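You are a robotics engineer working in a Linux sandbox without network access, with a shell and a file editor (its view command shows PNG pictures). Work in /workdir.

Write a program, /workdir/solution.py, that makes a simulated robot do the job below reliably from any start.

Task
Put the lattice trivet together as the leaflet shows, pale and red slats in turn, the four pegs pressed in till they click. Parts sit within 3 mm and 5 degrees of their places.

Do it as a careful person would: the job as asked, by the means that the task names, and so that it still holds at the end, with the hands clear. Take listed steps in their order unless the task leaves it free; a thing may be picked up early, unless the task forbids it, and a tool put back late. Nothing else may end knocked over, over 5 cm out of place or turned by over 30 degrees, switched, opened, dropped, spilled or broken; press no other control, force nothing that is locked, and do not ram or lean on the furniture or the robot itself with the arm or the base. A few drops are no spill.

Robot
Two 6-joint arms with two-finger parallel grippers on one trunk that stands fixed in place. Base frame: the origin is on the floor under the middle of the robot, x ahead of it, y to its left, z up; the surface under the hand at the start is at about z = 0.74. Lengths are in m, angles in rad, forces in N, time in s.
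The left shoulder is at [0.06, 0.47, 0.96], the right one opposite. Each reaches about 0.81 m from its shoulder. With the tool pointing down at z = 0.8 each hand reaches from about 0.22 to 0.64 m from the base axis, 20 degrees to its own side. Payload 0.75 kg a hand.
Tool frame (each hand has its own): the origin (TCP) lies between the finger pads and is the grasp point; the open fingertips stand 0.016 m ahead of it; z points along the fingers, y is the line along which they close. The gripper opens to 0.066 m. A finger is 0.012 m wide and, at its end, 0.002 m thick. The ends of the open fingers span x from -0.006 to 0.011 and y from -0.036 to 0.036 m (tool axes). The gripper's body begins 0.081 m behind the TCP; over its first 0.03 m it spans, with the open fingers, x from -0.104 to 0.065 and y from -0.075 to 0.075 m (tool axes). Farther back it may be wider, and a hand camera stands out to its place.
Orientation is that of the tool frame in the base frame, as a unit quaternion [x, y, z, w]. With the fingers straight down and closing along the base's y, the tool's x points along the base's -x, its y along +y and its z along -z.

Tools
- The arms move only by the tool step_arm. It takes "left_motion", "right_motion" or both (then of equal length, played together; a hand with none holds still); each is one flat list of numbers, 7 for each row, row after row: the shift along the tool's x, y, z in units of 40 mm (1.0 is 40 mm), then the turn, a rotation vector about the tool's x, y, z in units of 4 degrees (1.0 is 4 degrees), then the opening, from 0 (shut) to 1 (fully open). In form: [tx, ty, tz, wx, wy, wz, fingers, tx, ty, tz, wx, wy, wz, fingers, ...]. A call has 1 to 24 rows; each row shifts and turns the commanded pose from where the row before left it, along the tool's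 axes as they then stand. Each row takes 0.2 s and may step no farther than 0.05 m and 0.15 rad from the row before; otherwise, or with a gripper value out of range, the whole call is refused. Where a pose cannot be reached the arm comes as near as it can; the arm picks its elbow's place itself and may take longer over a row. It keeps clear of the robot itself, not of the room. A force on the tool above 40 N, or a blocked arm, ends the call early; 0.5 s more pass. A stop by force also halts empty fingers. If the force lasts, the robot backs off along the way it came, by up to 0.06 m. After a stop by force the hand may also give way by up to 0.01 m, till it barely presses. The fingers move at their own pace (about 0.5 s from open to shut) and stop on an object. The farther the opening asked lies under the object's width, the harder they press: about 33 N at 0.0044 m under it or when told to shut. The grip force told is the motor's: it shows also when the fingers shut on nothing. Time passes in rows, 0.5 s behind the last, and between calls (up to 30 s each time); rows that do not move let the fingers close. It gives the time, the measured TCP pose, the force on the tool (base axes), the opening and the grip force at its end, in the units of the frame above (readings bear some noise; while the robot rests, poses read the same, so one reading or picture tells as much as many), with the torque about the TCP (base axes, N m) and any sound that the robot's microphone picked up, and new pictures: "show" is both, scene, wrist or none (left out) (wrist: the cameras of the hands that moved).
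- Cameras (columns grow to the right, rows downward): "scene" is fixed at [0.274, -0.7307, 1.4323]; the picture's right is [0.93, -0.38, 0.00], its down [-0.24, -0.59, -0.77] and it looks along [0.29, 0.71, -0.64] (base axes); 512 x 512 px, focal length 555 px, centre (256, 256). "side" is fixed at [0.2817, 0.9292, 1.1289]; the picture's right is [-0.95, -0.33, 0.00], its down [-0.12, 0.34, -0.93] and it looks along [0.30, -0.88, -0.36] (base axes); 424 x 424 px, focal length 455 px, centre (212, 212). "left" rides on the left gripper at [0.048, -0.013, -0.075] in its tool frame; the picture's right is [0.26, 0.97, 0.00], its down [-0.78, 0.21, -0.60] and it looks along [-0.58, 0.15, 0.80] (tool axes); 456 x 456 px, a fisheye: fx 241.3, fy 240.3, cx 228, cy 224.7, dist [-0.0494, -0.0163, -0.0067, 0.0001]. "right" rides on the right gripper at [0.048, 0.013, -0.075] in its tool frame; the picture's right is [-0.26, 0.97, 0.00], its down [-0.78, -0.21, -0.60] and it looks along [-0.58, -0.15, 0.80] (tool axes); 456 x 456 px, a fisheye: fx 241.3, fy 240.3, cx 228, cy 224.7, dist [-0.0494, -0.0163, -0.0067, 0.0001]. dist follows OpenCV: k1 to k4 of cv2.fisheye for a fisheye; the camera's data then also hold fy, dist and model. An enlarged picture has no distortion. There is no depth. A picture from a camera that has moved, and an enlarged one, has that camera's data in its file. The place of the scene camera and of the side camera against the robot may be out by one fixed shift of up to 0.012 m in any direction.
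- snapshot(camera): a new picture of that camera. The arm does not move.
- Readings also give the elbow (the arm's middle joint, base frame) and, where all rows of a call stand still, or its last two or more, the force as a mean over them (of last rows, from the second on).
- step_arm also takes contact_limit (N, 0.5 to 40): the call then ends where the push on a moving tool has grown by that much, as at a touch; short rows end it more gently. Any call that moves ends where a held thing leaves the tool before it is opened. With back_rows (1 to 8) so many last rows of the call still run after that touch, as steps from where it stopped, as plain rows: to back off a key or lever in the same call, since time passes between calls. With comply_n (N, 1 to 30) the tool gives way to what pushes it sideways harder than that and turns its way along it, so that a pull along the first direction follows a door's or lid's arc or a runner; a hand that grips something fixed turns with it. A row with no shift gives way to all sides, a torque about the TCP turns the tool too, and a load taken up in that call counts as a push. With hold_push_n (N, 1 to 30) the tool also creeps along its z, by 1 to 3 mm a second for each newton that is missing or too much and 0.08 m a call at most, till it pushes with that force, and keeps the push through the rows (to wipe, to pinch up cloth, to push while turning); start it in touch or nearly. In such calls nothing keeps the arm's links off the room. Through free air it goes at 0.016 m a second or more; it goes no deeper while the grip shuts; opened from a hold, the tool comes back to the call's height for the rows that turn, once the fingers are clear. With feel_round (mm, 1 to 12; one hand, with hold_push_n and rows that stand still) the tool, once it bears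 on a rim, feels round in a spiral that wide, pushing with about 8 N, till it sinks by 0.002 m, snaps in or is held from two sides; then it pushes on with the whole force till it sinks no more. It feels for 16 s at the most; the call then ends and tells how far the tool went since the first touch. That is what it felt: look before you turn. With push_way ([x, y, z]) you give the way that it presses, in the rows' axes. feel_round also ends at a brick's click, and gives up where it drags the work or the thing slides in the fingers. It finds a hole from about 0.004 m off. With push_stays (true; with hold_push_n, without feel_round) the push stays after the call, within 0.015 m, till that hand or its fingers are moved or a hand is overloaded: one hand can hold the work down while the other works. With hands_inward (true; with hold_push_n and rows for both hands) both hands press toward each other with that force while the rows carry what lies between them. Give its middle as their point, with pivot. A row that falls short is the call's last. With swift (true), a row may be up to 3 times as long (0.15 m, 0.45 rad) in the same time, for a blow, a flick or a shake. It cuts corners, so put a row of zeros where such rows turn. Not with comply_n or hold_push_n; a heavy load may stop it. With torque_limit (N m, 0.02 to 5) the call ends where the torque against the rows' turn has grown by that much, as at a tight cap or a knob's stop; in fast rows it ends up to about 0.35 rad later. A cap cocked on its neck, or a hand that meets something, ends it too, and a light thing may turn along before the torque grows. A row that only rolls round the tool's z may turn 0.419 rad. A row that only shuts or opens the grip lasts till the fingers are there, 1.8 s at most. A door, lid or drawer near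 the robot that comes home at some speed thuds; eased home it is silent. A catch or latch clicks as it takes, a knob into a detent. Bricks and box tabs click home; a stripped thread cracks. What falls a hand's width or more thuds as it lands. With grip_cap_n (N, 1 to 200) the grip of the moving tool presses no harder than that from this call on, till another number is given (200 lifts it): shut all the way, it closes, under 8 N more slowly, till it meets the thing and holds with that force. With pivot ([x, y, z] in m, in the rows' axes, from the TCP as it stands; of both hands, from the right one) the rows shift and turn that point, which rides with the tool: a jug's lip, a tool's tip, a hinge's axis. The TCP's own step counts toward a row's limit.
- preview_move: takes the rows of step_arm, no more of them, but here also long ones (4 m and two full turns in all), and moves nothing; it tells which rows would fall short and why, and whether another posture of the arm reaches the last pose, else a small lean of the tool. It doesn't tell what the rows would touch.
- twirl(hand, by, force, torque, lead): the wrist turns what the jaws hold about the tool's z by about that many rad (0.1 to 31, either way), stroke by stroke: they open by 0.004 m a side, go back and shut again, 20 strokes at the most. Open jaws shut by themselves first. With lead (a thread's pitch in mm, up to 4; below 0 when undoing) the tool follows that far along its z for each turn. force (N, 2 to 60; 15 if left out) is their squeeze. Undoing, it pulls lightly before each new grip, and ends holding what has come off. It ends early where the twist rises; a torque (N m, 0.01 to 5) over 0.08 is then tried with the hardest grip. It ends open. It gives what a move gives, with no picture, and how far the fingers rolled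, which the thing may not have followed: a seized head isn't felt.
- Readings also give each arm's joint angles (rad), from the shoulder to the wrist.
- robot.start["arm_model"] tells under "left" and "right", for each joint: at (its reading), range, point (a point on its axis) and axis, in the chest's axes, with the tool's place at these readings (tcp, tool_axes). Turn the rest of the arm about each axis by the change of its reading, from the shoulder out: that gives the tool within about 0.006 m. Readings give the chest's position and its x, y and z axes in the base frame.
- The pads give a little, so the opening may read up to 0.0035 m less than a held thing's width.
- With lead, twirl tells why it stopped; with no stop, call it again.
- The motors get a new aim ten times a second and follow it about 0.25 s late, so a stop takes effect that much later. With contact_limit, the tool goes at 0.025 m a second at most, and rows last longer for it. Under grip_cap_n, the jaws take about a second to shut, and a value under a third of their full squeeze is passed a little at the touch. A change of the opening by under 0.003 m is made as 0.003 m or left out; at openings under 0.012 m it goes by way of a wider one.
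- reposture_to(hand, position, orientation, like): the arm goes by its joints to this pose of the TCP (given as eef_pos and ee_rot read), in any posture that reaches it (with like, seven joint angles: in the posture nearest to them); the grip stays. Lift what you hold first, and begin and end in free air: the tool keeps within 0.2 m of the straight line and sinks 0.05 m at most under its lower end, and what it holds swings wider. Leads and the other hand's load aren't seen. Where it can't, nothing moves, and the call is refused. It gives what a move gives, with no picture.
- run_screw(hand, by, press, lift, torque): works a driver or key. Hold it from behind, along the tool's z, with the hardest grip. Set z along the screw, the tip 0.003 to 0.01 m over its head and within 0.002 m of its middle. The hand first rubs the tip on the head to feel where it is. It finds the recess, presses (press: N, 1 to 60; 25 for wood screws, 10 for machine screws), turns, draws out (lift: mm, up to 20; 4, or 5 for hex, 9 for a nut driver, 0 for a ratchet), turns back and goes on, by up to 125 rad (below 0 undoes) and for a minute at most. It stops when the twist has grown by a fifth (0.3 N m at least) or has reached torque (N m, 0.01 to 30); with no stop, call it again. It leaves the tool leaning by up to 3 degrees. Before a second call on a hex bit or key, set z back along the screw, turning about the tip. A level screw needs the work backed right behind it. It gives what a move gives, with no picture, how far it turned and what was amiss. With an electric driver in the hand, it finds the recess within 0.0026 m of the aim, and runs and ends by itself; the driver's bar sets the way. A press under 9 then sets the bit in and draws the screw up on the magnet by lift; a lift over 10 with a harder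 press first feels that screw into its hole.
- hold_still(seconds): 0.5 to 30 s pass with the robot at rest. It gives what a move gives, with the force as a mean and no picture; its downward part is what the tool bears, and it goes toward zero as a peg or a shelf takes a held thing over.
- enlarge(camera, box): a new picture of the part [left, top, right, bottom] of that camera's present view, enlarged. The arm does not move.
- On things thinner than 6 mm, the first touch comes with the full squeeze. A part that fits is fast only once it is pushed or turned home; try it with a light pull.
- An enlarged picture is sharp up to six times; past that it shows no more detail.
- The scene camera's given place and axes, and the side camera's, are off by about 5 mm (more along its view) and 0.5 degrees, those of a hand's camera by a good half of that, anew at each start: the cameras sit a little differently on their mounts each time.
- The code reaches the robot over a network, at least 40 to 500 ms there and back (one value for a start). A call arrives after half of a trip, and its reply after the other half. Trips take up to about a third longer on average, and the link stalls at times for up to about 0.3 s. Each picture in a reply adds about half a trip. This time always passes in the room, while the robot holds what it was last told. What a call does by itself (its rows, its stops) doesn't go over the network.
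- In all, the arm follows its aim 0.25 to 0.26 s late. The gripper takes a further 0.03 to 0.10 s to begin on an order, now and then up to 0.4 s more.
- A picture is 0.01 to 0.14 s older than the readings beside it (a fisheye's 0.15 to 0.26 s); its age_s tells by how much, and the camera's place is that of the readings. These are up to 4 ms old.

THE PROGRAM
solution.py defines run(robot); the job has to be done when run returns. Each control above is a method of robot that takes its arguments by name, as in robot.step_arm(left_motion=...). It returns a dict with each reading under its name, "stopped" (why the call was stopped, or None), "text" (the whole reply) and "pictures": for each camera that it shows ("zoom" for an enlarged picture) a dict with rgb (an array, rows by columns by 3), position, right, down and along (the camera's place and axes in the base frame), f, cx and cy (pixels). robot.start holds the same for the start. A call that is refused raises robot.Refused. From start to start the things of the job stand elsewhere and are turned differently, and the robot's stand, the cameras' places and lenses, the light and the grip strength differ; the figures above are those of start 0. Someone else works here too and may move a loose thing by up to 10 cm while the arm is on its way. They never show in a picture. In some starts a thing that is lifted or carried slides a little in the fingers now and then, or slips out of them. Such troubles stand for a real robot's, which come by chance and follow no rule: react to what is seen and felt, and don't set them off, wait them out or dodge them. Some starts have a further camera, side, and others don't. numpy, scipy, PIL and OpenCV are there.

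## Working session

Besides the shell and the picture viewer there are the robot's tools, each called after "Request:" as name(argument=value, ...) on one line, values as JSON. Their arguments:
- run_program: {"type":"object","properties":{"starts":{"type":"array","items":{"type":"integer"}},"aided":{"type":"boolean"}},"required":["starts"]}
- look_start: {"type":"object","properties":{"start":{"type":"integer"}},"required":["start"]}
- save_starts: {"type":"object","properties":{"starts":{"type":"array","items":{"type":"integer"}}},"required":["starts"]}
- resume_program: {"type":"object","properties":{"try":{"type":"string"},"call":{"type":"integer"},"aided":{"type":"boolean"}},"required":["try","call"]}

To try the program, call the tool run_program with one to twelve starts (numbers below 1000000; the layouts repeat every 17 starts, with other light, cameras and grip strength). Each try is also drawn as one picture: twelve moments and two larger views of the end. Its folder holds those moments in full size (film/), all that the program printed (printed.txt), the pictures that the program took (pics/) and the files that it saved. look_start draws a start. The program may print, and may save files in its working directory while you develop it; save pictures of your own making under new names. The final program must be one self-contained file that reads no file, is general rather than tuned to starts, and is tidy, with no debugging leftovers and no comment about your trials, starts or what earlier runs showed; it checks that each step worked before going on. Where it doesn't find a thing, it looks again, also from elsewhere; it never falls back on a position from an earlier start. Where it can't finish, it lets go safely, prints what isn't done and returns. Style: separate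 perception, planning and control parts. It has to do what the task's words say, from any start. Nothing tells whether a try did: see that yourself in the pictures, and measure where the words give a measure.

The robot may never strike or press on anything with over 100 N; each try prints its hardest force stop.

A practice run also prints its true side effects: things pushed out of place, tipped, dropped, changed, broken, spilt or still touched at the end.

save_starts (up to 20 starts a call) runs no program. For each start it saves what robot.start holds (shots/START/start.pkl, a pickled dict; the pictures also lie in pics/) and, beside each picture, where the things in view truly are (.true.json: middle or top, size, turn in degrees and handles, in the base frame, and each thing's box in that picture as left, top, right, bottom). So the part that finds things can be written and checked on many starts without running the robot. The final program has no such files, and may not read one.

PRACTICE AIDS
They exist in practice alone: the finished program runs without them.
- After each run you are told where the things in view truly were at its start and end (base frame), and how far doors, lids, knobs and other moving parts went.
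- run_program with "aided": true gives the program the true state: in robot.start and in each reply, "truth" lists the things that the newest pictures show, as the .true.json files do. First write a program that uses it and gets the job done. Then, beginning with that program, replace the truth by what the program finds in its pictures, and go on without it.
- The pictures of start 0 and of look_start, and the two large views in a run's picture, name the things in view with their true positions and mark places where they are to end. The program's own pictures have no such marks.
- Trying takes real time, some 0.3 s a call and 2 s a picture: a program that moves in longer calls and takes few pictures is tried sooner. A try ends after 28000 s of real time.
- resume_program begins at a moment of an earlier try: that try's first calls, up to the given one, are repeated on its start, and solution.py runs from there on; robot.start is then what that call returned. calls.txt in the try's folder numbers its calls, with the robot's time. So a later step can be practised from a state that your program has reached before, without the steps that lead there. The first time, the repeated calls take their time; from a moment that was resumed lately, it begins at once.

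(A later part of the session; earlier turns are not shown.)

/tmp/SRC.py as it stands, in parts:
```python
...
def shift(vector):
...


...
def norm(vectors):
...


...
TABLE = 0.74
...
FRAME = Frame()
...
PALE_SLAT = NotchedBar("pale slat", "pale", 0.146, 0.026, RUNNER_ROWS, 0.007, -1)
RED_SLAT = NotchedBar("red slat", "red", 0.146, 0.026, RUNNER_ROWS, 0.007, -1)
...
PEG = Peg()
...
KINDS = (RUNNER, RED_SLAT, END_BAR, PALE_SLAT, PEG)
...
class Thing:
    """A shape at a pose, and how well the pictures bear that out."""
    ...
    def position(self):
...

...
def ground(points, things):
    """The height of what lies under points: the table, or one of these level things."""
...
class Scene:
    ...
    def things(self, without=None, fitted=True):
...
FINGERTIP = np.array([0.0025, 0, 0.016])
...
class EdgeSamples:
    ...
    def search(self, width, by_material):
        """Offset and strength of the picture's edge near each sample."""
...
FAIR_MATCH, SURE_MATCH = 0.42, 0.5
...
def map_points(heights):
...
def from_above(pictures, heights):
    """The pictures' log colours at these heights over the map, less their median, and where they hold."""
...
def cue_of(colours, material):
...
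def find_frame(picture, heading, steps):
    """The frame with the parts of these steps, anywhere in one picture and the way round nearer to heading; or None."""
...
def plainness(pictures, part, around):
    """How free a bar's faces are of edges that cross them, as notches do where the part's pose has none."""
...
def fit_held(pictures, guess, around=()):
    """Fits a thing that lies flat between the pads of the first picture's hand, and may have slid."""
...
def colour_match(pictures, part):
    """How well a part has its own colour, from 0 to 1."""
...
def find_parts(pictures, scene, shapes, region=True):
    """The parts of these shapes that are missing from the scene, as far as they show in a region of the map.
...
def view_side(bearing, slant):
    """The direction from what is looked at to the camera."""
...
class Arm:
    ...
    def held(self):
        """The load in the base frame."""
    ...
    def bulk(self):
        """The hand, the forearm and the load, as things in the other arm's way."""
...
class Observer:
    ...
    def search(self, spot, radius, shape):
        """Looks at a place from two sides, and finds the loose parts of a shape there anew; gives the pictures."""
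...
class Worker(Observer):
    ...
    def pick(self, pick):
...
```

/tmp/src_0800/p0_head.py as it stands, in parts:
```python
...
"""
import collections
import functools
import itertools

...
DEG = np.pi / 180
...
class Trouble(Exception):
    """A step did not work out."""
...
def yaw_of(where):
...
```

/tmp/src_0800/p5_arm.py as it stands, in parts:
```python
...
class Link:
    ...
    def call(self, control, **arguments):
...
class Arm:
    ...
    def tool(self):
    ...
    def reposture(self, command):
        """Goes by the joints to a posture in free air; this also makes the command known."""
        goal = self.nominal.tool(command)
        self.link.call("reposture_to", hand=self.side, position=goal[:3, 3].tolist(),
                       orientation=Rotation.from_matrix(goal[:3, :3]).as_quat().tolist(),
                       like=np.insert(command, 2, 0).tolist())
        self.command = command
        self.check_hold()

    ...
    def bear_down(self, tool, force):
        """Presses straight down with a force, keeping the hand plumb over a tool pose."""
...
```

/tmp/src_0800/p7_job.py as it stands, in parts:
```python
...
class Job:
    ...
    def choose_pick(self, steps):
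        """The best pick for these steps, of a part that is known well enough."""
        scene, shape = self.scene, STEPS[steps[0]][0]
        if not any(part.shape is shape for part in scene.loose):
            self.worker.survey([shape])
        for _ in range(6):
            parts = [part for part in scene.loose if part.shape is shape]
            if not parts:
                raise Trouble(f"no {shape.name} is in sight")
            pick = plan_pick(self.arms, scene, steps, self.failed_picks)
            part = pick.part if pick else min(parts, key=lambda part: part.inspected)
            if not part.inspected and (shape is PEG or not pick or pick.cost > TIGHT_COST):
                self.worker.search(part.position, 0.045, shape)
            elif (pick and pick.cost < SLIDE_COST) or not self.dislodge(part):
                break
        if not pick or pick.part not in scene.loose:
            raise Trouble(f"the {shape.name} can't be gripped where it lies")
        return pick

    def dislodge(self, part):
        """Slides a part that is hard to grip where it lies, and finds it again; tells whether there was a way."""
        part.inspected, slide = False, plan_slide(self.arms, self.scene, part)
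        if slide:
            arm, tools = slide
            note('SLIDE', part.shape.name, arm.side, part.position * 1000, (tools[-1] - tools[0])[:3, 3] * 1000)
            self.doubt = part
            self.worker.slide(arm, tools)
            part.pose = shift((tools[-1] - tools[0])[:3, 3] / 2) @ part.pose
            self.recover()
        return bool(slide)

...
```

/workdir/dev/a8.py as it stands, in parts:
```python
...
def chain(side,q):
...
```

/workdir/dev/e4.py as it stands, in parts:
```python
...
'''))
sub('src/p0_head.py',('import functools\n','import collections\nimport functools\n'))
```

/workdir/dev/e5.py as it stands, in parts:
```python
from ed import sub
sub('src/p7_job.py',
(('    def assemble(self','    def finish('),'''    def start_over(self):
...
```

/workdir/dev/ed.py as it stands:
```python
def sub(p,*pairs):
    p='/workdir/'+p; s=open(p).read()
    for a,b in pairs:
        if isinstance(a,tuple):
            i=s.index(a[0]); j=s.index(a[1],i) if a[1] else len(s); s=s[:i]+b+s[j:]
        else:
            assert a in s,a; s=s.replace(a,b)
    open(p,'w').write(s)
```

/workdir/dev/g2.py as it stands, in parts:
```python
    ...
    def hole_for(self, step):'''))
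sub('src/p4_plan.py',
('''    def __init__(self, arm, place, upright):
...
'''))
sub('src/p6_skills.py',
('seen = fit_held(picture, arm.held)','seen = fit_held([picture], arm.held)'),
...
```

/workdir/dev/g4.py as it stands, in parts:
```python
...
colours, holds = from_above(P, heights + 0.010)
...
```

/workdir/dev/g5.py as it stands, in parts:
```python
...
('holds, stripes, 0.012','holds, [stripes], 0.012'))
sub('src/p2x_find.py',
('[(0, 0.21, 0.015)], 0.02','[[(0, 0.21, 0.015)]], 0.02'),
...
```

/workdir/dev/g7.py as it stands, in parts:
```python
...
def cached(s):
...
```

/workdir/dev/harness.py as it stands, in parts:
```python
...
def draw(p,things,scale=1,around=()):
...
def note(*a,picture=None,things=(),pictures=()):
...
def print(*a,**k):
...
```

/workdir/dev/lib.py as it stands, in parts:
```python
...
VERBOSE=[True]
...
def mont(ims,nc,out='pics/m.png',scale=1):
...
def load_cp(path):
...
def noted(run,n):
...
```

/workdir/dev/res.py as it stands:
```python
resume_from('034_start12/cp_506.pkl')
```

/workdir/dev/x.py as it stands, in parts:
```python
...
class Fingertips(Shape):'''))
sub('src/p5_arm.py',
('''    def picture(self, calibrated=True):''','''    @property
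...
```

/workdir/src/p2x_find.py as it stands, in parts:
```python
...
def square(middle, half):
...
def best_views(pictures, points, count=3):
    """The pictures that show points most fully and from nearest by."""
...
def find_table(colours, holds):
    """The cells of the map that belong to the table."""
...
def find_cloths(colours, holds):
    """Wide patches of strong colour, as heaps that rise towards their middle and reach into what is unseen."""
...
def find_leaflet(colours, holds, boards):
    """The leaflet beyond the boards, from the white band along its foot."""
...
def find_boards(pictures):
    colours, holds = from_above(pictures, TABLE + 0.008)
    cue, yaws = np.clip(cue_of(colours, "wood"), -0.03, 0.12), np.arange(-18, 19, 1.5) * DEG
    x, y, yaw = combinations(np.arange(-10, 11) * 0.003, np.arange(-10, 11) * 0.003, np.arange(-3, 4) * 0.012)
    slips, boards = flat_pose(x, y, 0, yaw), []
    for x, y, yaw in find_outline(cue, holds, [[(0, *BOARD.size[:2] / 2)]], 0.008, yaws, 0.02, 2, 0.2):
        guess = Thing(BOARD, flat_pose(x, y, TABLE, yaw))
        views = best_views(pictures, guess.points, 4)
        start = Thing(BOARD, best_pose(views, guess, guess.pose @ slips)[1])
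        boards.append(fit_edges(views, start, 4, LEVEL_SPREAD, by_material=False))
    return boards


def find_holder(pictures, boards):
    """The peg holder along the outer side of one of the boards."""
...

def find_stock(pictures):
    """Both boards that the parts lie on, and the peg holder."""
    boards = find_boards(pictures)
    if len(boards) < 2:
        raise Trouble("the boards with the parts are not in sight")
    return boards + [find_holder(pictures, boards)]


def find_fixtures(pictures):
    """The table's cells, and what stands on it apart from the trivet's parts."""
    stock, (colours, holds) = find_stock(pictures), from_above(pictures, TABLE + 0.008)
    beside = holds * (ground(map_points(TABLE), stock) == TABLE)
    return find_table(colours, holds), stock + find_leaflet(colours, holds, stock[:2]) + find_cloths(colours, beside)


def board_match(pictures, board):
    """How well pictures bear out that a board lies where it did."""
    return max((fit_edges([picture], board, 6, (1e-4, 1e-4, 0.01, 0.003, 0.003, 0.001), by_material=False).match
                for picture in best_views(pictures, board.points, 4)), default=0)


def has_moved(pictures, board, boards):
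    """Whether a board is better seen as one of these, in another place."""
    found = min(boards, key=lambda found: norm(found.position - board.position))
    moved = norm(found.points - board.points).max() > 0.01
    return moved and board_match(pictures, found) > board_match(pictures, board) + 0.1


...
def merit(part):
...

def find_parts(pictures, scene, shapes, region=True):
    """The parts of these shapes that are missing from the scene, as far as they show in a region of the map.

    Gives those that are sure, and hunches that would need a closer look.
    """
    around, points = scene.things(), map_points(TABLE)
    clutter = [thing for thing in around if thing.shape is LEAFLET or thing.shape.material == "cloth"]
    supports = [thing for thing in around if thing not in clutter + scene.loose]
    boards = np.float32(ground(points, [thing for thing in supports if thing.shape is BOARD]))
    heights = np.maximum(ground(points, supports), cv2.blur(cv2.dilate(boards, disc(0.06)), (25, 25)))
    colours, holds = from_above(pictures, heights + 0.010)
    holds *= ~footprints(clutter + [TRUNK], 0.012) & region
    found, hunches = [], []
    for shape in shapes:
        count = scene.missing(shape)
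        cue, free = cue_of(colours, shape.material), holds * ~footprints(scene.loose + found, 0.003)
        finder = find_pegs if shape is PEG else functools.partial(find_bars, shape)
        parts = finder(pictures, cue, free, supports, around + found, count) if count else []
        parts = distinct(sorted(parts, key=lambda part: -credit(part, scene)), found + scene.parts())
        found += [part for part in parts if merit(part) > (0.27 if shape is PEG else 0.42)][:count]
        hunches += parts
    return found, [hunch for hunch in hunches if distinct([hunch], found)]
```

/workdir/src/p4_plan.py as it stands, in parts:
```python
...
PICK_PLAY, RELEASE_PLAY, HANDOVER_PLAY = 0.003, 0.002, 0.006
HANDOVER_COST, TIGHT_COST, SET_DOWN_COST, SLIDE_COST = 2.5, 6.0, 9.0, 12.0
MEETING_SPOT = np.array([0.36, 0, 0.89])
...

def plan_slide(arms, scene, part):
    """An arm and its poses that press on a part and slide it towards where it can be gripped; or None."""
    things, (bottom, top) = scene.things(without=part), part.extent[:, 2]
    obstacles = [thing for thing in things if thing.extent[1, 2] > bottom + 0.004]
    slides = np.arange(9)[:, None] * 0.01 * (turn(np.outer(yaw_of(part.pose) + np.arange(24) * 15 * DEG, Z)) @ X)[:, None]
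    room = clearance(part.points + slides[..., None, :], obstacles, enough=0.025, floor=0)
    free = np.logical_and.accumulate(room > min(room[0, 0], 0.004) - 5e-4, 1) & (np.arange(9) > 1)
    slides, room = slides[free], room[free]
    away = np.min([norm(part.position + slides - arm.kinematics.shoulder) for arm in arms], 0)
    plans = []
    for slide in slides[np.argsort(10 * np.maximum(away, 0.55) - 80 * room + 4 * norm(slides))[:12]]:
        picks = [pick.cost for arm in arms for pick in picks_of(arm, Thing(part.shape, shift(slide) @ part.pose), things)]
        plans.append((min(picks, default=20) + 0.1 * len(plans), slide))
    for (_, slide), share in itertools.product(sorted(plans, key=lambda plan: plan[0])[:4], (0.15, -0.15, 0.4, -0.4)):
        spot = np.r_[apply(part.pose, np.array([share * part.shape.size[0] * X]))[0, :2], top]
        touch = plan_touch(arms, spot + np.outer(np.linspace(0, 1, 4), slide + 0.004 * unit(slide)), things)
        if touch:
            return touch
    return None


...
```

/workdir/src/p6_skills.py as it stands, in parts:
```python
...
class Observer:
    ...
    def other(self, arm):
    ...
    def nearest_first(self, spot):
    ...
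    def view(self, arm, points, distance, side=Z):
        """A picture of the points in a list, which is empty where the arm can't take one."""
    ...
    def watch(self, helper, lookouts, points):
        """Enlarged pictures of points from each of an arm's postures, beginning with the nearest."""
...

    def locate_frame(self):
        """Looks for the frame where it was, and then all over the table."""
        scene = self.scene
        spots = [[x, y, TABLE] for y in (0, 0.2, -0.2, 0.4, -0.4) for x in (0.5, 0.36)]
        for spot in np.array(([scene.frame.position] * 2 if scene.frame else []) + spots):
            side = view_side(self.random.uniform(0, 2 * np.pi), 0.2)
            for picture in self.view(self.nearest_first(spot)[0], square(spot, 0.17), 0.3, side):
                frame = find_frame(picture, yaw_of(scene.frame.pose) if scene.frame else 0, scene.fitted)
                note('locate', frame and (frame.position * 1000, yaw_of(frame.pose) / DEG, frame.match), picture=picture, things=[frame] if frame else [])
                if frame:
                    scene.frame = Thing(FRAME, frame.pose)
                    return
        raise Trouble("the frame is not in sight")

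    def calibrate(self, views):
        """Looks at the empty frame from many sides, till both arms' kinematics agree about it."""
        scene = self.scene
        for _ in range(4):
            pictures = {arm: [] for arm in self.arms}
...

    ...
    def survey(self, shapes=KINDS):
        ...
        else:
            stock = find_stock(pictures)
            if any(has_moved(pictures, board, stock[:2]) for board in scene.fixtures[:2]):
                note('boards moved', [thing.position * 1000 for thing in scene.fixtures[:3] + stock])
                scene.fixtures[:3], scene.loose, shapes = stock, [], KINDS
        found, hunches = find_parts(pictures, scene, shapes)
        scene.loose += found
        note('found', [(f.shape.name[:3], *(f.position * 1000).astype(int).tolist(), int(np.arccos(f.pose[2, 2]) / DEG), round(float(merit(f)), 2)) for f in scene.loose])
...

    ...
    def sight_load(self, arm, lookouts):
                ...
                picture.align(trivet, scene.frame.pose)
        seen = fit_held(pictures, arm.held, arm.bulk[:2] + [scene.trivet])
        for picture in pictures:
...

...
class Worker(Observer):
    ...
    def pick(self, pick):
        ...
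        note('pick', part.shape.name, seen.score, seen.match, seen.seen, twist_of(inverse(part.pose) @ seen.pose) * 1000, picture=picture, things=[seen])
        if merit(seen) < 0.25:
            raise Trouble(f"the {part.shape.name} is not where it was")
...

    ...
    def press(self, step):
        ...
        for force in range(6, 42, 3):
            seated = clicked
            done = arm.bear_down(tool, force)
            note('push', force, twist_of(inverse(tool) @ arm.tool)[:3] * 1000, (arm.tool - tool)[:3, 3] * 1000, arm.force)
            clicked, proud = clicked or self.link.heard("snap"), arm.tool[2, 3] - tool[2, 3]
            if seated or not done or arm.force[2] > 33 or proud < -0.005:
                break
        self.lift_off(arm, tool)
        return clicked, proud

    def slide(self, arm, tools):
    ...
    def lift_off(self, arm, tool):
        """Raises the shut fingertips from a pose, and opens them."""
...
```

```bash
cd /workdir/runs; sed -n 136,142p 041_start0/calls.txt; grep -B6 -A3 "was blocked" 039_*/notes.txt | cut -c1-230 | head -24;  grep -B6 -A3 "passed its limit" 039_*/notes.txt | cut -c1-230; cd ../dev; cat > g9.py <<'E'
from g7 import *
VERBOSE[0]=False
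P0,sc=cached(0); sc.loose=load_cp('041_start0/cp_331.pkl').scene.loose
for ns,spot in (((14,15),(.728,-.316)),((30,31),(.728,-.316)),((16,17),(.611,.0445))):
    P=[noted('041_start0',n)[0] for n in ns]; spot=np.r_[spot,.76]
    F,H=find_parts(P,sc,[PALE_SLAT],norm(map_points(.76)-spot)<.045+.073+.015)
    print([((f.position*1000).round(),round(f.score,2),round(f.match,2),round(colour_match(P,f),2),round(plainness(P,f,sc.things()),2)) for f in F+H])
    if ns[0]==14: mont([draw(p,H[:1],1.3) for p in P],2)
E
python3 g9.py
```

```text
136 290.1 s step_arm
137 291.1 s reposture_to
138 291.2 s snapshot
139 292.9 s step_arm
140 294.1 s reposture_to
141 296.3 s reposture_to
142 299.2 s step_arm
039_start10/notes.txt-#987  frame 0 [ 2.7 -0.9  6.2] [-5.9 10.3  8.3]
039_start10/notes.txt-#989  frame 0.001 [ 1.7 -0.3  4.3] [ 5.5 -7.7 -4.8]
039_start10/notes.txt-#991  frame 0.002 [ 2.2 -0.5  4. ] [ 4.3 -6.2 -2.9]
039_start10/notes.txt-#993 [n235] load 0.676 0.606 [ 1.8  5.4 -2.2  0.5 -0.2 -1.3] 0.016
039_start10/notes.txt-#994 [n236] closely 0.627 0.605 [  1.  -16.5  -1.3  -0.1   0.   -0. ]
039_start10/notes.txt-#995  fit peg 13 0.148 left 50.506
039_start10/notes.txt:#997     reply ['stopped in row 5 (left hand): the arm was blocked; the commanded pose is now the measured one']
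039_start10/notes.txt:#997  TROUBLE the left arm was stopped on its way: stopped in row 5 (left hand): the arm was blocked; the commanded pose is now the measured one 
039_start10/notes.txt-#1001     reply ['stopped in row 3 (left hand): touch']
039_start10/notes.txt-#1010 [n237] search [419.6 260.5 760. ] 0.050 [('peg', array([415., 270., 753.]), 72, 0.75, 0.65)]
039_start10/notes.txt-#1010 [n238] search [419.6 260.5 760. ] 0.050 [('peg', array([415., 270., 753.]), 72, 0.75, 0.65)]
039_start8/notes.txt-#627  push 18 [ 1.8 -1.7  4.8] [-0.3  1.4  9.8] [ 0.  -1.4 17.5]
039_start8/notes.txt-#628  push 21 [-0.2 -1.3  4.8] [-0.2  1.   9.5] [ 0.4 -0.7 19.8]
039_start8/notes.txt-#629  push 24 [ 4.9 -6.5 -3.5] [-0.7  1.4  6.9] [-0.1 -0.1 16.7]
039_start8/notes.txt-#630  push 27 [ 5.1 -6.4 -3.6] [-0.9  1.1  4.3] [-1.  -1.8 19.1]
039_start8/notes.txt-#631     reply ['heard: snap']
039_start8/notes.txt-#631  push 30 [ 1.6 -3.5  6.5] [-0.7 -0.2  1.3] [ 2.  -4.8 24.4]
039_start8/notes.txt:#632     reply ['stopped in row 5 (left hand): the force on the tool passed its limit at 43 N (the readings are from after the stop); the commanded pose is now the measured one']
039_start8/notes.txt-#632  push 33 [-0.2  3.6  2.4] [-0.7 -1.5  1.5] [-1.  -0.1  0.2]
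039_start8/notes.txt-#634  == checkpoint [10, 11] clock 1432 cpu 119
039_start8/notes.txt-#640 [n133] search [687.1 442.2 760. ] 0.045 [('peg', array([688., 442., 759.]), 75, 0.57, 0.64)]
[(array([ 728., -317.,  746.]), np.float64(0.56), np.float64(0.64), np.float64(1.0), np.float64(1.0)), (array([ 790., -261.,  747.]), np.float64(0.11), np.float64(0.22), np.float64(1.0), np.float64(0.99)), (array([ 790., -342.,  746.]), np.float64(0.11), np.float64(0.21), np.float64(1.0), np.float64(1.0)), (array([ 790., -286.,  748.]), np.float64(0.11), np.float64(0.19), np.float64(1.0), np.float64(1.0))]
[(array([ 728., -317.,  746.]), np.float64(0.55), np.float64(0.64), np.float64(1.0), np.float64(1.0)), (array([ 790., -382.,  749.]), np.float64(0.16), np.float64(0.21), np.float64(1.0), np.float64(0.99)), (array([ 791., -344.,  747.]), np.float64(0.11), np.float64(0.2), np.float64(1.0), np.float64(1.0)), (array([ 781., -315.,  746.]), np.float64(0.08), np.float64(0.21), np.float64(1.0), np.float64(0.96)), (array([ 790., -286.,  748.]), np.float64(0.11), np.float64(0.17), np.float64(1.0), np.float64(1.0))]
[(array([667., 148., 749.]), np.float64(0.11), np.float64(0.35), np.float64(0.91), np.float64(0.88)), (array([535.,  88., 761.]), np.float64(0.14), np.float64(0.29), np.float64(0.76), np.float64(0.99)), (array([691.,  98., 745.]), np.float64(0.06), np.float64(0.34), np.float64(0.62), np.float64(1.0)), (array([596.,  38., 760.]), np.float64(0.19), np.float64(0.2), np.float64(0.65), np.float64(1.0))]
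```

View /workdir/pics/m.png

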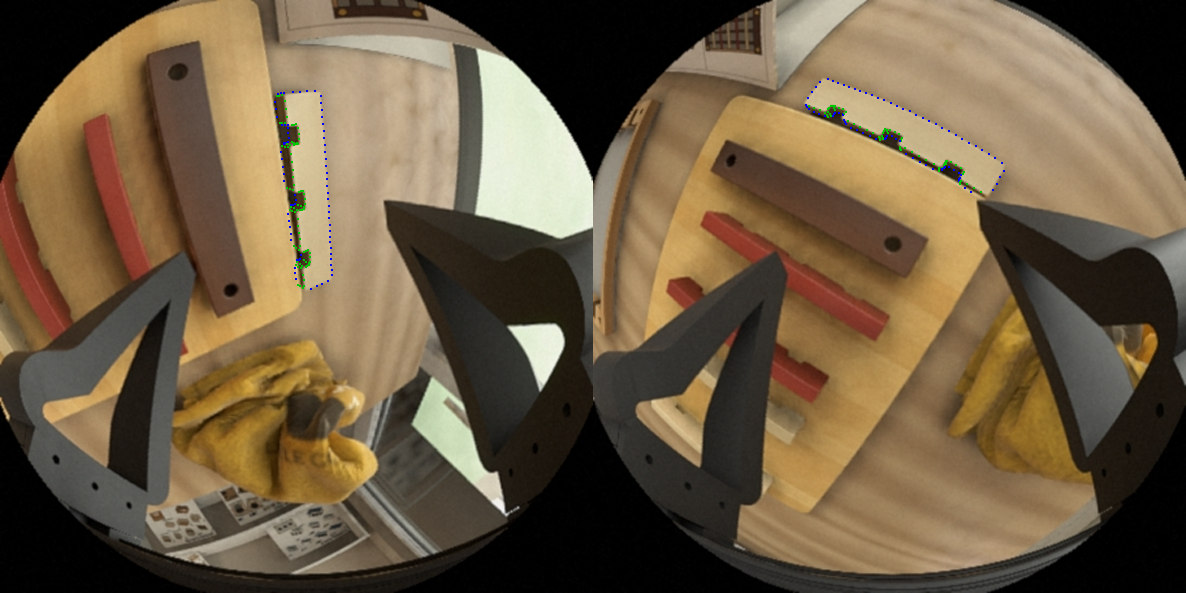

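```bash
cd /workdir; cat > dev/g10.py <<'E'
from ed import sub
sub('src/p2x_find.py',
(('def find_stock','def board_match'),'''def find_fixtures(pictures):
    """The table's cells, and what stands on it apart from the trivet's parts: both boards first, then the holder."""
    boards, (colours, holds) = find_boards(pictures), from_above(pictures, TABLE + 0.008)
    if len(boards) < 2 or boards[0].position[1] * boards[1].position[1] > 0:
        raise Trouble("the boards with the parts are not in sight")
    stock = boards + [find_holder(pictures, boards)]
    beside = holds * (ground(map_points(TABLE), stock) == TABLE)
    return find_table(colours, holds), stock + find_leaflet(colours, holds, boards) + find_cloths(colours, beside)


'''),
(('def has_moved','# ====='),'''def follow_boards(pictures, scene):
    """Notes where boards lie that are better seen in another place; tells whether any are."""
    boards, moved = scene.fixtures[:2], False
    for found in find_boards(pictures):
        board = min(boards, key=lambda board: norm(found.position - board.position))
        if norm(found.points - board.points).max() > 0.01 and board_match(pictures, found) > board_match(pictures, board) + 0.1:
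            board.pose, moved = found.pose, True
    if moved:
        scene.fixtures[2] = find_holder(pictures, boards)
    return moved


'''),
('yaws = np.clip(cue_of(colours, "wood"), -0.03, 0.12), np.arange(-18, 19, 1.5) * DEG','yaws = np.clip(cue_of(colours, "wood"), -0.03, 0.12), np.arange(-30, 31, 1.5) * DEG'),
('''def find_parts(pictures, scene, shapes, region=True):
    """The parts of these shapes that are missing from the scene, as far as they show in a region of the map.
''','''def is_sure(part, close):
    """Whether a find can be relied on; a close look asks less of its colours."""
    return merit(part) > (0.27 if part.shape is PEG else 0.28 if close and part.match > SURE_MATCH else 0.42)


def find_parts(pictures, scene, shapes, region=True):
    """The parts of these shapes that are missing from the scene, as far as they show in a region of the map.
'''),
('found += [part for part in parts if merit(part) > (0.27 if shape is PEG else 0.42)][:count]','found += [part for part in parts if is_sure(part, region is not True)][:count]'))
sub('src/p5_arm.py',
('''        """Goes by the joints to a posture in free air; this also makes the command known."""
        goal = self.nominal.tool(command)
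        self.link.call("reposture_to", hand=self.side, position=goal[:3, 3].tolist(),
                       orientation=Rotation.from_matrix(goal[:3, :3]).as_quat().tolist(),
                       like=np.insert(command, 2, 0).tolist())
        self.command = command
''','''        """Goes by the joints to a posture in free air, if there is a way; this also makes the command known."""
        goal = self.nominal.tool(command)
        with contextlib.suppress(Trouble):
            self.link.call("reposture_to", hand=self.side, position=goal[:3, 3].tolist(),
                           orientation=Rotation.from_matrix(goal[:3, :3]).as_quat().tolist(),
                           like=np.insert(command, 2, 0).tolist())
            self.command = command
'''))
sub('src/p0_head.py',('import collections\n','import collections\nimport contextlib\n'))
sub('src/p6_skills.py',
(('    def locate_frame','    def calibrate'),'''    def looks_for_frame(self):
        """Pictures of where the frame was, and then of all over the table, each taken when it is asked for."""
        spots = [[x, y, TABLE] for y in (0, 0.2, -0.2, 0.4, -0.4) for x in (0.5, 0.36)]
        for spot in np.array(([self.scene.frame.position] * 2 if self.scene.frame else []) + spots):
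            side = view_side(self.random.uniform(0, 2 * np.pi), 0.2)
            yield from self.view(self.nearest_first(spot)[0], square(spot, 0.17), 0.3, side)

    def locate_frame(self, pictures=()):
        """Finds the frame in one of these pictures, or else in new ones."""
        scene = self.scene
        for picture in itertools.chain(pictures, self.looks_for_frame()):
            frame = find_frame(picture, yaw_of(scene.frame.pose) if scene.frame else 0, scene.fitted)
            note('locate', frame and (frame.position * 1000, yaw_of(frame.pose) / DEG, frame.match), picture=picture, things=[frame] if frame else [])
            if frame:
                scene.frame = Thing(FRAME, frame.pose)
                return
        raise Trouble("the frame is not in sight")

'''),
('''        else:
            stock = find_stock(pictures)
            if any(has_moved(pictures, board, stock[:2]) for board in scene.fixtures[:2]):
                note('boards moved', [thing.position * 1000 for thing in scene.fixtures[:3] + stock])
                scene.fixtures[:3], scene.loose, shapes = stock, [], KINDS
''','''        elif follow_boards(pictures, scene):
            note('boards moved', [thing.position * 1000 for thing in scene.fixtures[:3]])
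            scene.loose, shapes = [], KINDS
        self.locate_frame(best_views(pictures, scene.frame.points, 2))
'''),
('if merit(seen) < 0.25:','if merit(seen) < 0.22:'),
('''            seated = clicked
            done = arm.bear_down(tool, force)''','''            done = arm.bear_down(tool, force)'''),
('if seated or not done or','if clicked or not done or'),
)
E
python3 dev/g10.py; grep -n "frame = \|frame.pose = " src/p6_skills.py | head -20; grep -h -A3 "heard: snap" runs/039_*/notes.txt | grep push | awk '{print}' | sed 's/.*push//' | awk -F'[][]' '{split($4,a," "); printf "%s:%s ", $1, a[3]} END {print ""}'
```

```text
71:            frame = find_frame(picture, yaw_of(scene.frame.pose) if scene.frame else 0, scene.fitted)
74:                scene.frame = Thing(FRAME, frame.pose)
87:                    frame = find_frame(picture, yaw_of(scene.frame.pose), ())
89:                        scene.frame.pose = frame.pose
171:                scene.frame.pose = trivet.pose
190:                scene.frame.pose = seen.pose
334:        frame = self.scene.frame
490:        scene.frame.pose = arm.tool @ inverse(grasp)
 30 :0.4  33 :0.4  21 :1.8  24 :2.  15 :1.  18 :1.  15 :1.1  18 :1.  24 :1.7  27 :1.6  21 :2.1  24 :1.9  21 :1.4  24 :1.3  24 :1.7  27 :1.4  21 :1.  24 :0.7  18 :1.9  21 :1.4  15 :0.4  18 :0.1  18 :1.8  21 :1.5  21 :1.  24 :0.6  21 :1.8  24 :1.6  15 :1.7  18 :1.6  21 :2.5  24 :2.2  18 :3.7  21 :2.5  18 :3.2  21 :1.5  15 :2.1  18 :2.  21 :-0.2  24 :-0.4  24 :0.5  27 :0.4  18 :0.6  21 :0.4  18 :2.4  21 :2.2  21 :2.3  24 :1.6  15 :1.9  18 :0.4  15 :-0.5  18 :-0.7  18 :0.5  21 :0.1  9 :0.8  12 :-0.2  18 :1.5  21 :0.7  30 :1.3  33 :1.5 
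```

```bash
cd /workdir; cat > dev/g11.py <<'E'
from ed import sub
sub('src/p6_skills.py',
('''                break
        self.lift_off(arm, tool)
        return clicked, proud''','''                break
        if clicked:
            arm.bear_down(tool, min(force, 20))
        self.lift_off(arm, tool)
        return clicked, proud'''))
E
python3 dev/g11.py; echo "resume_from('041_start7/cp_305.pkl')" > /tmp/res.py; python3 build.py dev/harness.py /tmp/res.py
```

```text
(no output)
```

Request:
resume_program(try="041_start7", call=305)

```text
start 7: the program ran to its end; ended at 1127 s after 206 calls; force stops 0; side effects: none; picture: runs/042_start7/film.png
truly, at the start (base frame, m): trivet frame middle [0.494, -0.085, 0.752], turned 7.0 degrees; long dark runner middle [0.407, 0.072, 0.759], turned -166.0 degrees; long dark runner middle [0.535, 0.145, 0.76], turned 0.0 degrees; long dark runner middle [0.535, 0.189, 0.76], turned 0.0 degrees; pale slat middle [0.677, -0.439, 0.763], turned -24.0 degrees; red slat middle [0.533, -0.391, 0.763], turned -88.0 degrees; pale slat middle [0.378, -0.28, 0.763], turned -172.0 degrees; red slat middle [0.573, -0.254, 0.746], turned 0.0 degrees; pale slat middle [0.487, -0.392, 0.763], turned -88.0 degrees; end bar middle [0.55, 0.239, 0.756], turned -90.0 degrees; end bar middle [0.701, -0.356, 0.755], turned -92.0 degrees; brass peg middle [0.484, 0.35, 0.747], turned 84.0 degrees; brass peg middle [0.577, 0.058, 0.747], turned -108.0 degrees; brass peg middle [0.745, 0.308, 0.747], turned -41.0 degrees; brass peg middle [0.552, 0.353, 0.747], turned 43.0 degrees; runner board middle [0.55, 0.197, 0.759], turned -90.0 degrees
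truly, at the end (base frame, m): trivet frame middle [0.394, -0.064, 0.752], turned -33.0 degrees; long dark runner middle [0.394, -0.064, 0.755], turned -33.0 degrees; long dark runner middle [0.419, -0.027, 0.755], turned -33.0 degrees; long dark runner middle [0.369, -0.102, 0.755], turned -33.0 degrees; pale slat middle [0.466, -0.111, 0.761], turned 57.0 degrees; red slat middle [0.358, -0.041, 0.761], turned 56.0 degrees; pale slat middle [0.394, -0.064, 0.761], turned -123.0 degrees; red slat middle [0.575, -0.254, 0.746], turned 1.0 degrees; pale slat middle [0.322, -0.017, 0.761], turned 57.0 degrees; end bar middle [0.55, 0.239, 0.756], turned -90.0 degrees; end bar middle [0.701, -0.356, 0.755], turned -92.0 degrees; brass peg middle [0.484, 0.35, 0.747], turned 84.0 degrees; brass peg middle [0.577, 0.058, 0.747], turned -108.0 degrees; brass peg middle [0.745, 0.308, 0.747], turned -41.0 degrees; brass peg middle [0.552, 0.353, 0.747], turned 43.0 degrees; slat board middle [0.529, -0.391, 0.745], turned -88.0 degrees
Trying again: the fingers missed their hold.
Trying again: the fingers missed their hold.
Trying again: the fingers missed their hold.
Trying again: the fingers missed their hold.
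Trying again: the fingers missed their hold.
ABORT troubles
clock 1127 calls 511 cpu 67
```

```bash
cd /workdir/runs; grep -vE "   ease|align" 042_start7/notes.txt | cut -c1-190 | head -120
```

```text
#305  drags 0.894 1 True
#308 [n051] frame 0.702 0.537 [0.2 3.5 3.4 0.8 0.7 0.7]
#311  close_on [ 4.   0.6 -0.8  0.2 -1.5  1.3] None
#312  gap 0.010
#313  drag [10.3  0.5 -2.8  0.9 -1.8  1.2] [ -7.4 -10.1   4.4] None
#319 [n052] locate (array([398.1, -61. , 765. ]), np.float64(-33.57671550748265), np.float64(0.7242603384662907))
#319  drags 0.307 0 False
#319  == checkpoint [5] clock 731 cpu 6
#319  PICK pale slat right [ 682.  -438.3  762.5] 0.280 0.012 0.012 18.198 [-16.7  -0.   23.8]
#322 [n053] pick pale slat 0.906 0.722 0.646 [ 5.2 -0.4  1.5 -6.5 -1.3  0.7]
#322  turned 0.654 0.509
#325  close_on [ 3.7  3.   1.4 -0.1 -1.5  1.3] None
#326  gap 0.011
#328 [n054] load 0.802 0.369 [-14.1  18.    1.1   7.2  -0.7  -0.5] 0.011
#328  fit pale slat 5 0.336 right 19.087
#331 [n055] load 0.804 0.371 [ -5.4 -21.8   1.6   0.1  -0.1  -1.1] 0.011
#331 [n056] frame 0.775 0.452 [ 1.   4.   5.1 -0.3  0.2  0.3]
#334    trivet right 0.781 0.434 [-1.   0.8  0.2  0.1 -0.2 -0.2]
#334    trivet left 0.703 0.721 [-1.7 -1.5 -3.8  0.9  1.1 -0. ]
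#334 [n057] sight 0.776 0.680 [-3.1  1.7  0.6  0.8 -0.1  1. ]
#334 [n058] sight 0.776 0.680 [-3.1  1.7  0.6  0.8 -0.1  1. ]
#337  stage 0 13.465 [ 1.4  5.2  0.5 -1.2  0.7 13.5] [-1.  -1.8  2.1]
#338  stage 0 5.750 [ 4.8  5.9 -3.3 -1.1  0.2  5.7] [-0.8 -0.5  1.6]
#339  stage 0 -0.912 [ 1.9  0.5 -2.4 -0.3  0.  -0.9] [-0.1 -0.3  2.9]
#341    trivet right 0.758 0.278 [ 0.7  1.2  2.8 -0.4 -0.1  0.7]
#341    trivet left 0.709 0.667 [-1.  -4.2 -8.4  0.8  1.3 -0.5]
#341 [n059] sight 0.697 0.604 [  0.1 -13.3  -2.5  -0.1   0.   -0.9]
#341 [n060] sight 0.697 0.604 [  0.1 -13.3  -2.5  -0.1   0.   -0.9]
#341  down -1.306 0.467 [ 0.3 -0.4 -0.4]
#344  == checkpoint [6, 7] clock 782 cpu 11
#351 [n061] seat 5 0.707 0.740 [ 9.9  3.3 -4.4 -0.9  0.1  0.2]
#351 [n062] seat 5 0.707 0.740 [ 9.9  3.3 -4.4 -0.9  0.1  0.2]
#351  == checkpoint [6, 7] clock 792 cpu 13
#351  PICK red slat right [ 537.7 -390.2  762.2] 0.124 0.012 0.012 1.727 [-20.  -0.  16.]
#354 [n063] pick red slat 0.925 0.886 0.657 [19.5  3.7  4.5  1.2  0.9 -0.7]
#354  turned 0.819 0.638
#357  close_on [-0.1  0.3 -3.6  0.   0.1  0.4] None
#358  gap 0.011
#360 [n064] load 0.538 0.418 [11.3  6.3  1.2 -0.4 -0.  -2.2] 0.011
#360  fit red slat 6 0.005 right 1.105
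#363 [n065] load 0.818 0.358 [-6.6 76.3 -2.2 -0.8  0.   0.5] 0.011
#363 [n066] frame 0.683 0.463 [-3.3 -3.3 -6.6  0.2  0.1 -0.5]
#366    trivet right 0.681 0.438 [-0.8 -0.9 -0.3  0.1 -0.1  0. ]
#366    trivet left 0.724 0.562 [ 1.1 -1.6 -0.   0.4  0.5 -1. ]
#366 [n067] sight 0.766 0.648 [-6.6  1.3  1.3  0.2 -0.6  0.2]
#366 [n068] sight 0.766 0.648 [-6.6  1.3  1.3  0.2 -0.6  0.2]
#370  stage 0 12.608 [ 5.6  3.6  1.9 -0.6 -0.1 12.6] [-1.5 -1.4  1.5]
#371  stage 0 8.558 [-0.4 -4.3  0.3  0.8  0.2  8.6] [0.9 0.1 1.2]
#372  stage 0 6.680 [ 1.2 -5.2  0.4  0.9 -0.4  6.7] [-2.4 -1.   6.7]
#374  stage 1 1.807 [ 0.2  9.1  0.4 -3.1 -0.2  1.8] [ 6.6  7.7 -4.5]
#376    trivet right 0.686 0.357 [-0.4  1.3 10.1 -0.1 -2.   0.1]
#376    trivet left 0.723 0.534 [ 3.7 -4.3 -1.7  0.7  1.  -0. ]
#376 [n069] sight 0.684 0.626 [-1.9  2.3 -1.6 -0.3  0.3 -0.2]
#376 [n070] sight 0.684 0.626 [-1.9  2.3 -1.6 -0.3  0.3 -0.2]
#376  down 1.076 2.695 [ 0.  -0.3  1.9]
#379  == checkpoint [7] clock 857 cpu 18
#386 [n071] seat 6 0.679 0.765 [20.3  1.1 -6.6 -0.9  0.1  0. ]
#386 [n072] seat 6 0.679 0.765 [20.3  1.1 -6.6 -0.9  0.1  0. ]
#386  == checkpoint [7] clock 868 cpu 20
#392 [n073] search [ 578.  -253.4  760. ] 0.045 [('red slat', array([ 578., -252.,  745.]), 88, 0.81, 0.73)]
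#392 [n074] search [ 578.  -253.4  760. ] 0.045 [('red slat', array([ 578., -252.,  745.]), 88, 0.81, 0.73)]
#392  PICK red slat right [ 577.7 -252.4  745.2] 8.994 0.032 0.032 13.337 [ -6.4 -22.5  22.4]
#395 [n075] pick red slat 0.857 0.639 0.644 [-2.3  4.6  3.3 -0.6 -1.  -0.7]
#395  turned 0.548 0.331
#398  close_on [16.1 -3.5 -2.  -3.5 -3.5 -2.4] None
#401  TROUBLE the fingers missed their hold 
#407 [n076] search [ 577.1 -253.1  760. ] 0.050 [('red slat', array([ 579., -252.,  746.]), 88, 0.79, 0.73)]
#407 [n077] search [ 577.1 -253.1  760. ] 0.050 [('red slat', array([ 579., -252.,  746.]), 88, 0.79, 0.73)]
#407  boards [np.float64(0.8929365907311861)]
#407  drags 0.308 0 False
#407  == checkpoint [7] clock 909 cpu 26
#407  PICK red slat right [ 578.7 -252.   745.6] 9.058 0.026 0.026 8.719 [-59.1  -0.   19.5]
#410 [n078] pick red slat 0.706 0.624 0.787 [-8.1 12.5 -1.8  0.2  0.3 -0.9]
#410  turned 0.440 0.204
#413  close_on [-7.1 -8.7 -0.4 -0.9  1.  -6.7] None
#416  TROUBLE the fingers missed their hold 
#422 [n079] search [ 578.9 -252.9  760. ] 0.050 [('red slat', array([ 579., -252.,  745.]), 89, 0.8, 0.74)]
#422 [n080] search [ 578.9 -252.9  760. ] 0.050 [('red slat', array([ 579., -252.,  745.]), 89, 0.8, 0.74)]
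#422  boards [np.float64(0.9106354135321001)]
#422  drags 0.308 0 False
#422  == checkpoint [7] clock 940 cpu 30
#422  PICK red slat right [ 578.9 -252.   745.4] 9.146 0.026 0.026 9.164 [64.1 -0.  19.5]
#426 [n081] pick red slat 0.924 0.751 0.688 [ 0.3  2.   3.6 -0.6 -0.1  0.4]
#426  turned 0.694 0.206
#429  close_on [ 2.3  8.2  0.4  2.1 -1.5 -5.9] None
#432  TROUBLE the fingers missed their hold 
#439 [n082] search [ 578.3 -251.7  760. ] 0.050 [('red slat', array([ 579., -252.,  745.]), 89, 0.78, 0.74)]
#439 [n083] search [ 578.3 -251.7  760. ] 0.050 [('red slat', array([ 579., -252.,  745.]), 89, 0.78, 0.74)]
#439  boards [np.float64(0.8617622654411895)]
#479 [n095] survey
#479 [n096] locate (array([396.7, -62.7, 764.9]), np.float64(-33.06688919958512), np.float64(0.7262830809334301))
#479  found [('end', 705, -354, 754, 6, 0.78), ('end', 552, 240, 756, 1, 0.69), ('peg', 739, 301, 748, 78, 0.5), ('peg', 483, 339, 748, 78, 0.49), ('peg', 593, 55, 749, 76, 0.63), ('peg', 54
#479  drags 0.303 0 False
#479  == checkpoint [7] clock 1036 cpu 58
#486 [n097] search [ 578.9 -251.7  760. ] 0.045 [('red slat', array([ 579., -252.,  745.]), 89, 0.78, 0.75)]
#486 [n098] search [ 578.9 -251.7  760. ] 0.045 [('red slat', array([ 579., -252.,  745.]), 89, 0.78, 0.75)]
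#486  PICK red slat right [ 578.6 -251.9  745.3] 9.308 0.026 0.026 14.298 [64.1 -0.   0.4]
#490 [n099] pick red slat 0.969 0.806 0.635 [-0.4 -1.2  1.4 -0.4  0.2  0.2]
#490  turned 0.781 0.312
#493     reply ['stopped in row 11 (right hand): touch']
#493  close_on [ 3.4 -6.1  6.9 -0.4 -0.5 -6.7] stopped in row 11 (right hand): the force on the tool changed by as much as was asked; the commanded pose now lies on the row's line, as far al
#496  TROUBLE the fingers missed their hold 
#502 [n100] search [ 578.1 -251.7  760. ] 0.050 [('red slat', array([ 579., -252.,  746.]), 89, 0.79, 0.71)]
#502 [n101] search [ 578.1 -251.7  760. ] 0.050 [('red slat', array([ 579., -252.,  746.]), 89, 0.79, 0.71)]
#502  boards [np.float64(0.8988316117900075)]
#502  drags 0.303 0 False
#502  == checkpoint [7] clock 1109 cpu 66
#502  PICK red slat right [ 578.7 -251.8  745.7] 9.542 0.026 0.026 14.345 [-59.1  -0.    0.4]
#505 [n102] pick red slat 0.739 0.676 0.847 [-8.3  4.6 -6.7  0.2  0.6 -0.8]
#505  turned 0.499 0.240
#508     reply ['stopped in row 11 (right hand): touch']
#508  close_on [ 2.5 -3.4  5.9 -0.1 -0.1 -6.8] stopped in row 11 (right hand): the force on the tool changed by as much as was asked; the commanded pose now lies on the row's line, as far al
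#511  TROUBLE the fingers missed their hold 
```

```bash
cd /workdir; cat > dev/g12.py <<'E'
from ed import sub
sub('src/p4_plan.py',
('HANDOVER_COST, TIGHT_COST, SET_DOWN_COST, SLIDE_COST = 2.5, 6.0, 9.0, 12.0','HANDOVER_COST, SLIDE_COST, TIGHT_COST, SET_DOWN_COST = 2.5, 2.5, 6.0, 9.0'),
('''def plan_slide(arms, scene, part):
    """An arm and its poses that press on a part and slide it towards where it can be gripped; or None."""''',
'''def plan_slide(arms, scene, part, cost):
    """An arm and its poses that press on a part and slide it to where it costs less to grip; or None."""'''),
('''    for (_, slide), share in itertools.product(sorted(plans, key=lambda plan: plan[0])[:4], (0.15, -0.15, 0.4, -0.4)):''',
'''    plans = sorted((plan for plan in plans if plan[0] + SLIDE_COST < cost), key=lambda plan: plan[0])
    for (_, slide), share in itertools.product(plans[:4], (0.15, -0.15, 0.4, -0.4)):'''))
sub('src/p7_job.py',
('''            part = pick.part if pick else min(parts, key=lambda part: part.inspected)
            if not part.inspected and (shape is PEG or not pick or pick.cost > TIGHT_COST):
                self.worker.search(part.position, 0.045, shape)
            elif (pick and pick.cost < SLIDE_COST) or not self.dislodge(part):
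                break''','''            part, cost = (pick.part, pick.cost) if pick else (min(parts, key=lambda part: part.inspected), np.inf)
            if not part.inspected and (shape is PEG or cost > TIGHT_COST):
                self.worker.search(part.position, 0.045, shape)
            elif cost < TIGHT_COST or not self.dislodge(part, cost):
                break'''),
('''    def dislodge(self, part):''','''    def dislodge(self, part, cost):'''),
('plan_slide(self.arms, self.scene, part)','plan_slide(self.arms, self.scene, part, cost)'))
E
python3 dev/g12.py; cd dev; cat > g13.py <<'E'
from lib import *
job=load_cp('042_start7/cp_407.pkl'); sc=job.scene
part=[p for p in sc.loose if p.shape is RED_SLAT][0]
t=time.time(); r=plan_slide(job.arms,sc,part,9.0); print(time.time()-t)
arm,tools=r; print(arm.side,(tools@shift(FINGERTIP))[:,:3,3]*1000,tools[0,:3,2])
E
python3 g13.py; python3 nv.py 042_start7 =400 57 58 59 60 73 74
```

```text
2.3348820209503174
right [[ 600.59 -251.65  753.61]
 [ 600.44 -240.32  753.61]
 [ 600.28 -228.99  753.61]
 [ 600.12 -217.65  753.61]] [ 0.25  0.07 -0.97]
```

View /workdir/pics/m.png

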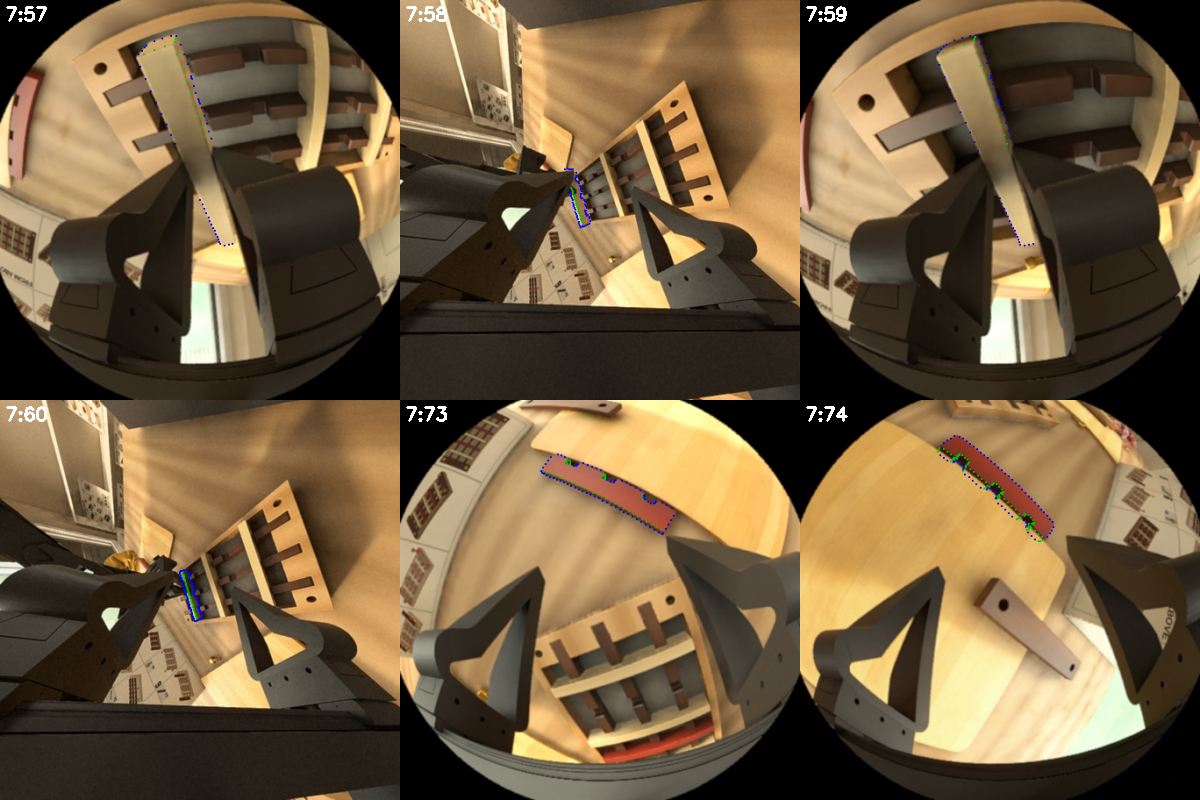

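```bash
cd /workdir; cat > dev/g14.py <<'E'
from ed import sub
sub('src/p6_skills.py',
('''        scene = self.scene
        pictures = [arm.picture()] + self.watch(self.other(arm), lookouts, np.vstack([scene.frame.points, arm.held.points]))
''','''        scene, bar = self.scene, arm.held
        region = np.vstack([bar.points, square(np.r_[bar.position[:2], TABLE + 0.01], 0.06)])
        pictures = [arm.picture()] + self.watch(self.other(arm), lookouts, region)
'''),
('seen = fit_held(pictures, arm.held, arm.bulk[:2] + [scene.trivet])','seen = fit_held(pictures, bar, arm.bulk[:2] + [scene.trivet])'))
E
python3 dev/g14.py; echo "resume_from('042_start7/cp_386.pkl')" > /tmp/res.py; python3 build.py dev/harness.py /tmp/res.py
```

```text
(no output)
```

Request:
resume_program(try="042_start7", call=386)

```text
start 7: the program ran to its end; ended at 2521 s after 821 calls; force stops 1, the hardest at 46 N; side effects: none; picture: runs/043_start7/film.png
truly, at the start (base frame, m): trivet frame middle [0.494, -0.085, 0.752], turned 7.0 degrees; long dark runner middle [0.407, 0.072, 0.759], turned -166.0 degrees; long dark runner middle [0.535, 0.145, 0.76], turned 0.0 degrees; long dark runner middle [0.535, 0.189, 0.76], turned 0.0 degrees; pale slat middle [0.677, -0.439, 0.763], turned -24.0 degrees; red slat middle [0.533, -0.391, 0.763], turned -88.0 degrees; pale slat middle [0.378, -0.28, 0.763], turned -172.0 degrees; red slat middle [0.573, -0.254, 0.746], turned 0.0 degrees; pale slat middle [0.487, -0.392, 0.763], turned -88.0 degrees; end bar middle [0.55, 0.239, 0.756], turned -90.0 degrees; end bar middle [0.701, -0.356, 0.755], turned -92.0 degrees; brass peg middle [0.484, 0.35, 0.747], turned 84.0 degrees; brass peg middle [0.577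, 0.058, 0.747], turned -108.0 degrees; brass peg middle [0.745, 0.308, 0.747], turned -41.0 degrees; brass peg middle [0.552, 0.353, 0.747], turned 43.0 degrees; runner board middle [0.55, 0.197, 0.759], turned -90.0 degrees
truly, at the end (base frame, m): trivet frame middle [0.393, -0.06, 0.752], turned -34.0 degrees; long dark runner middle [0.393, -0.061, 0.755], turned -34.0 degrees; long dark runner middle [0.418, -0.024, 0.755], turned -34.0 degrees; long dark runner middle [0.367, -0.098, 0.755], turned -34.0 degrees; pale slat middle [0.611, -0.287, 0.756], turned -3.0 degrees; red slat middle [0.357, -0.037, 0.761], turned 56.0 degrees; pale slat middle [0.393, -0.061, 0.761], turned -124.0 degrees; red slat middle [0.428, -0.085, 0.761], turned -124.0 degrees; pale slat middle [0.322, -0.012, 0.761], turned 56.0 degrees; end bar middle [0.285, 0.013, 0.771], turned 146.0 degrees; end bar middle [0.5, -0.134, 0.771], turned -34.0 degrees; brass peg middle [0.461, -0.19, 0.77], turned -76.0 degrees; brass peg middle [0.247, -0.043, 0.769], turned -110.0 degrees; brass peg middle [0.538, -0.078, 0.769], turned -49.0 degrees; brass peg middle [0.324, 0.069, 0.77], turned -156.0 degrees; slat board middle [0.53, -0.391, 0.745], turned -88.0 degrees
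Trying again: the fingers missed their hold.
Trying again: the peg does not go into its place.
Trying again: the end bar does not lie in its place.
Trying again: no end bar is in sight.
Trying again: the end bar is not where it was.
Trying again: the peg does not go into its place.
Trying again: the fingers missed their hold.
Trying again: the fingers missed their hold.
The trivet is put together.
clock 2521 calls 1207 cpu 190
```

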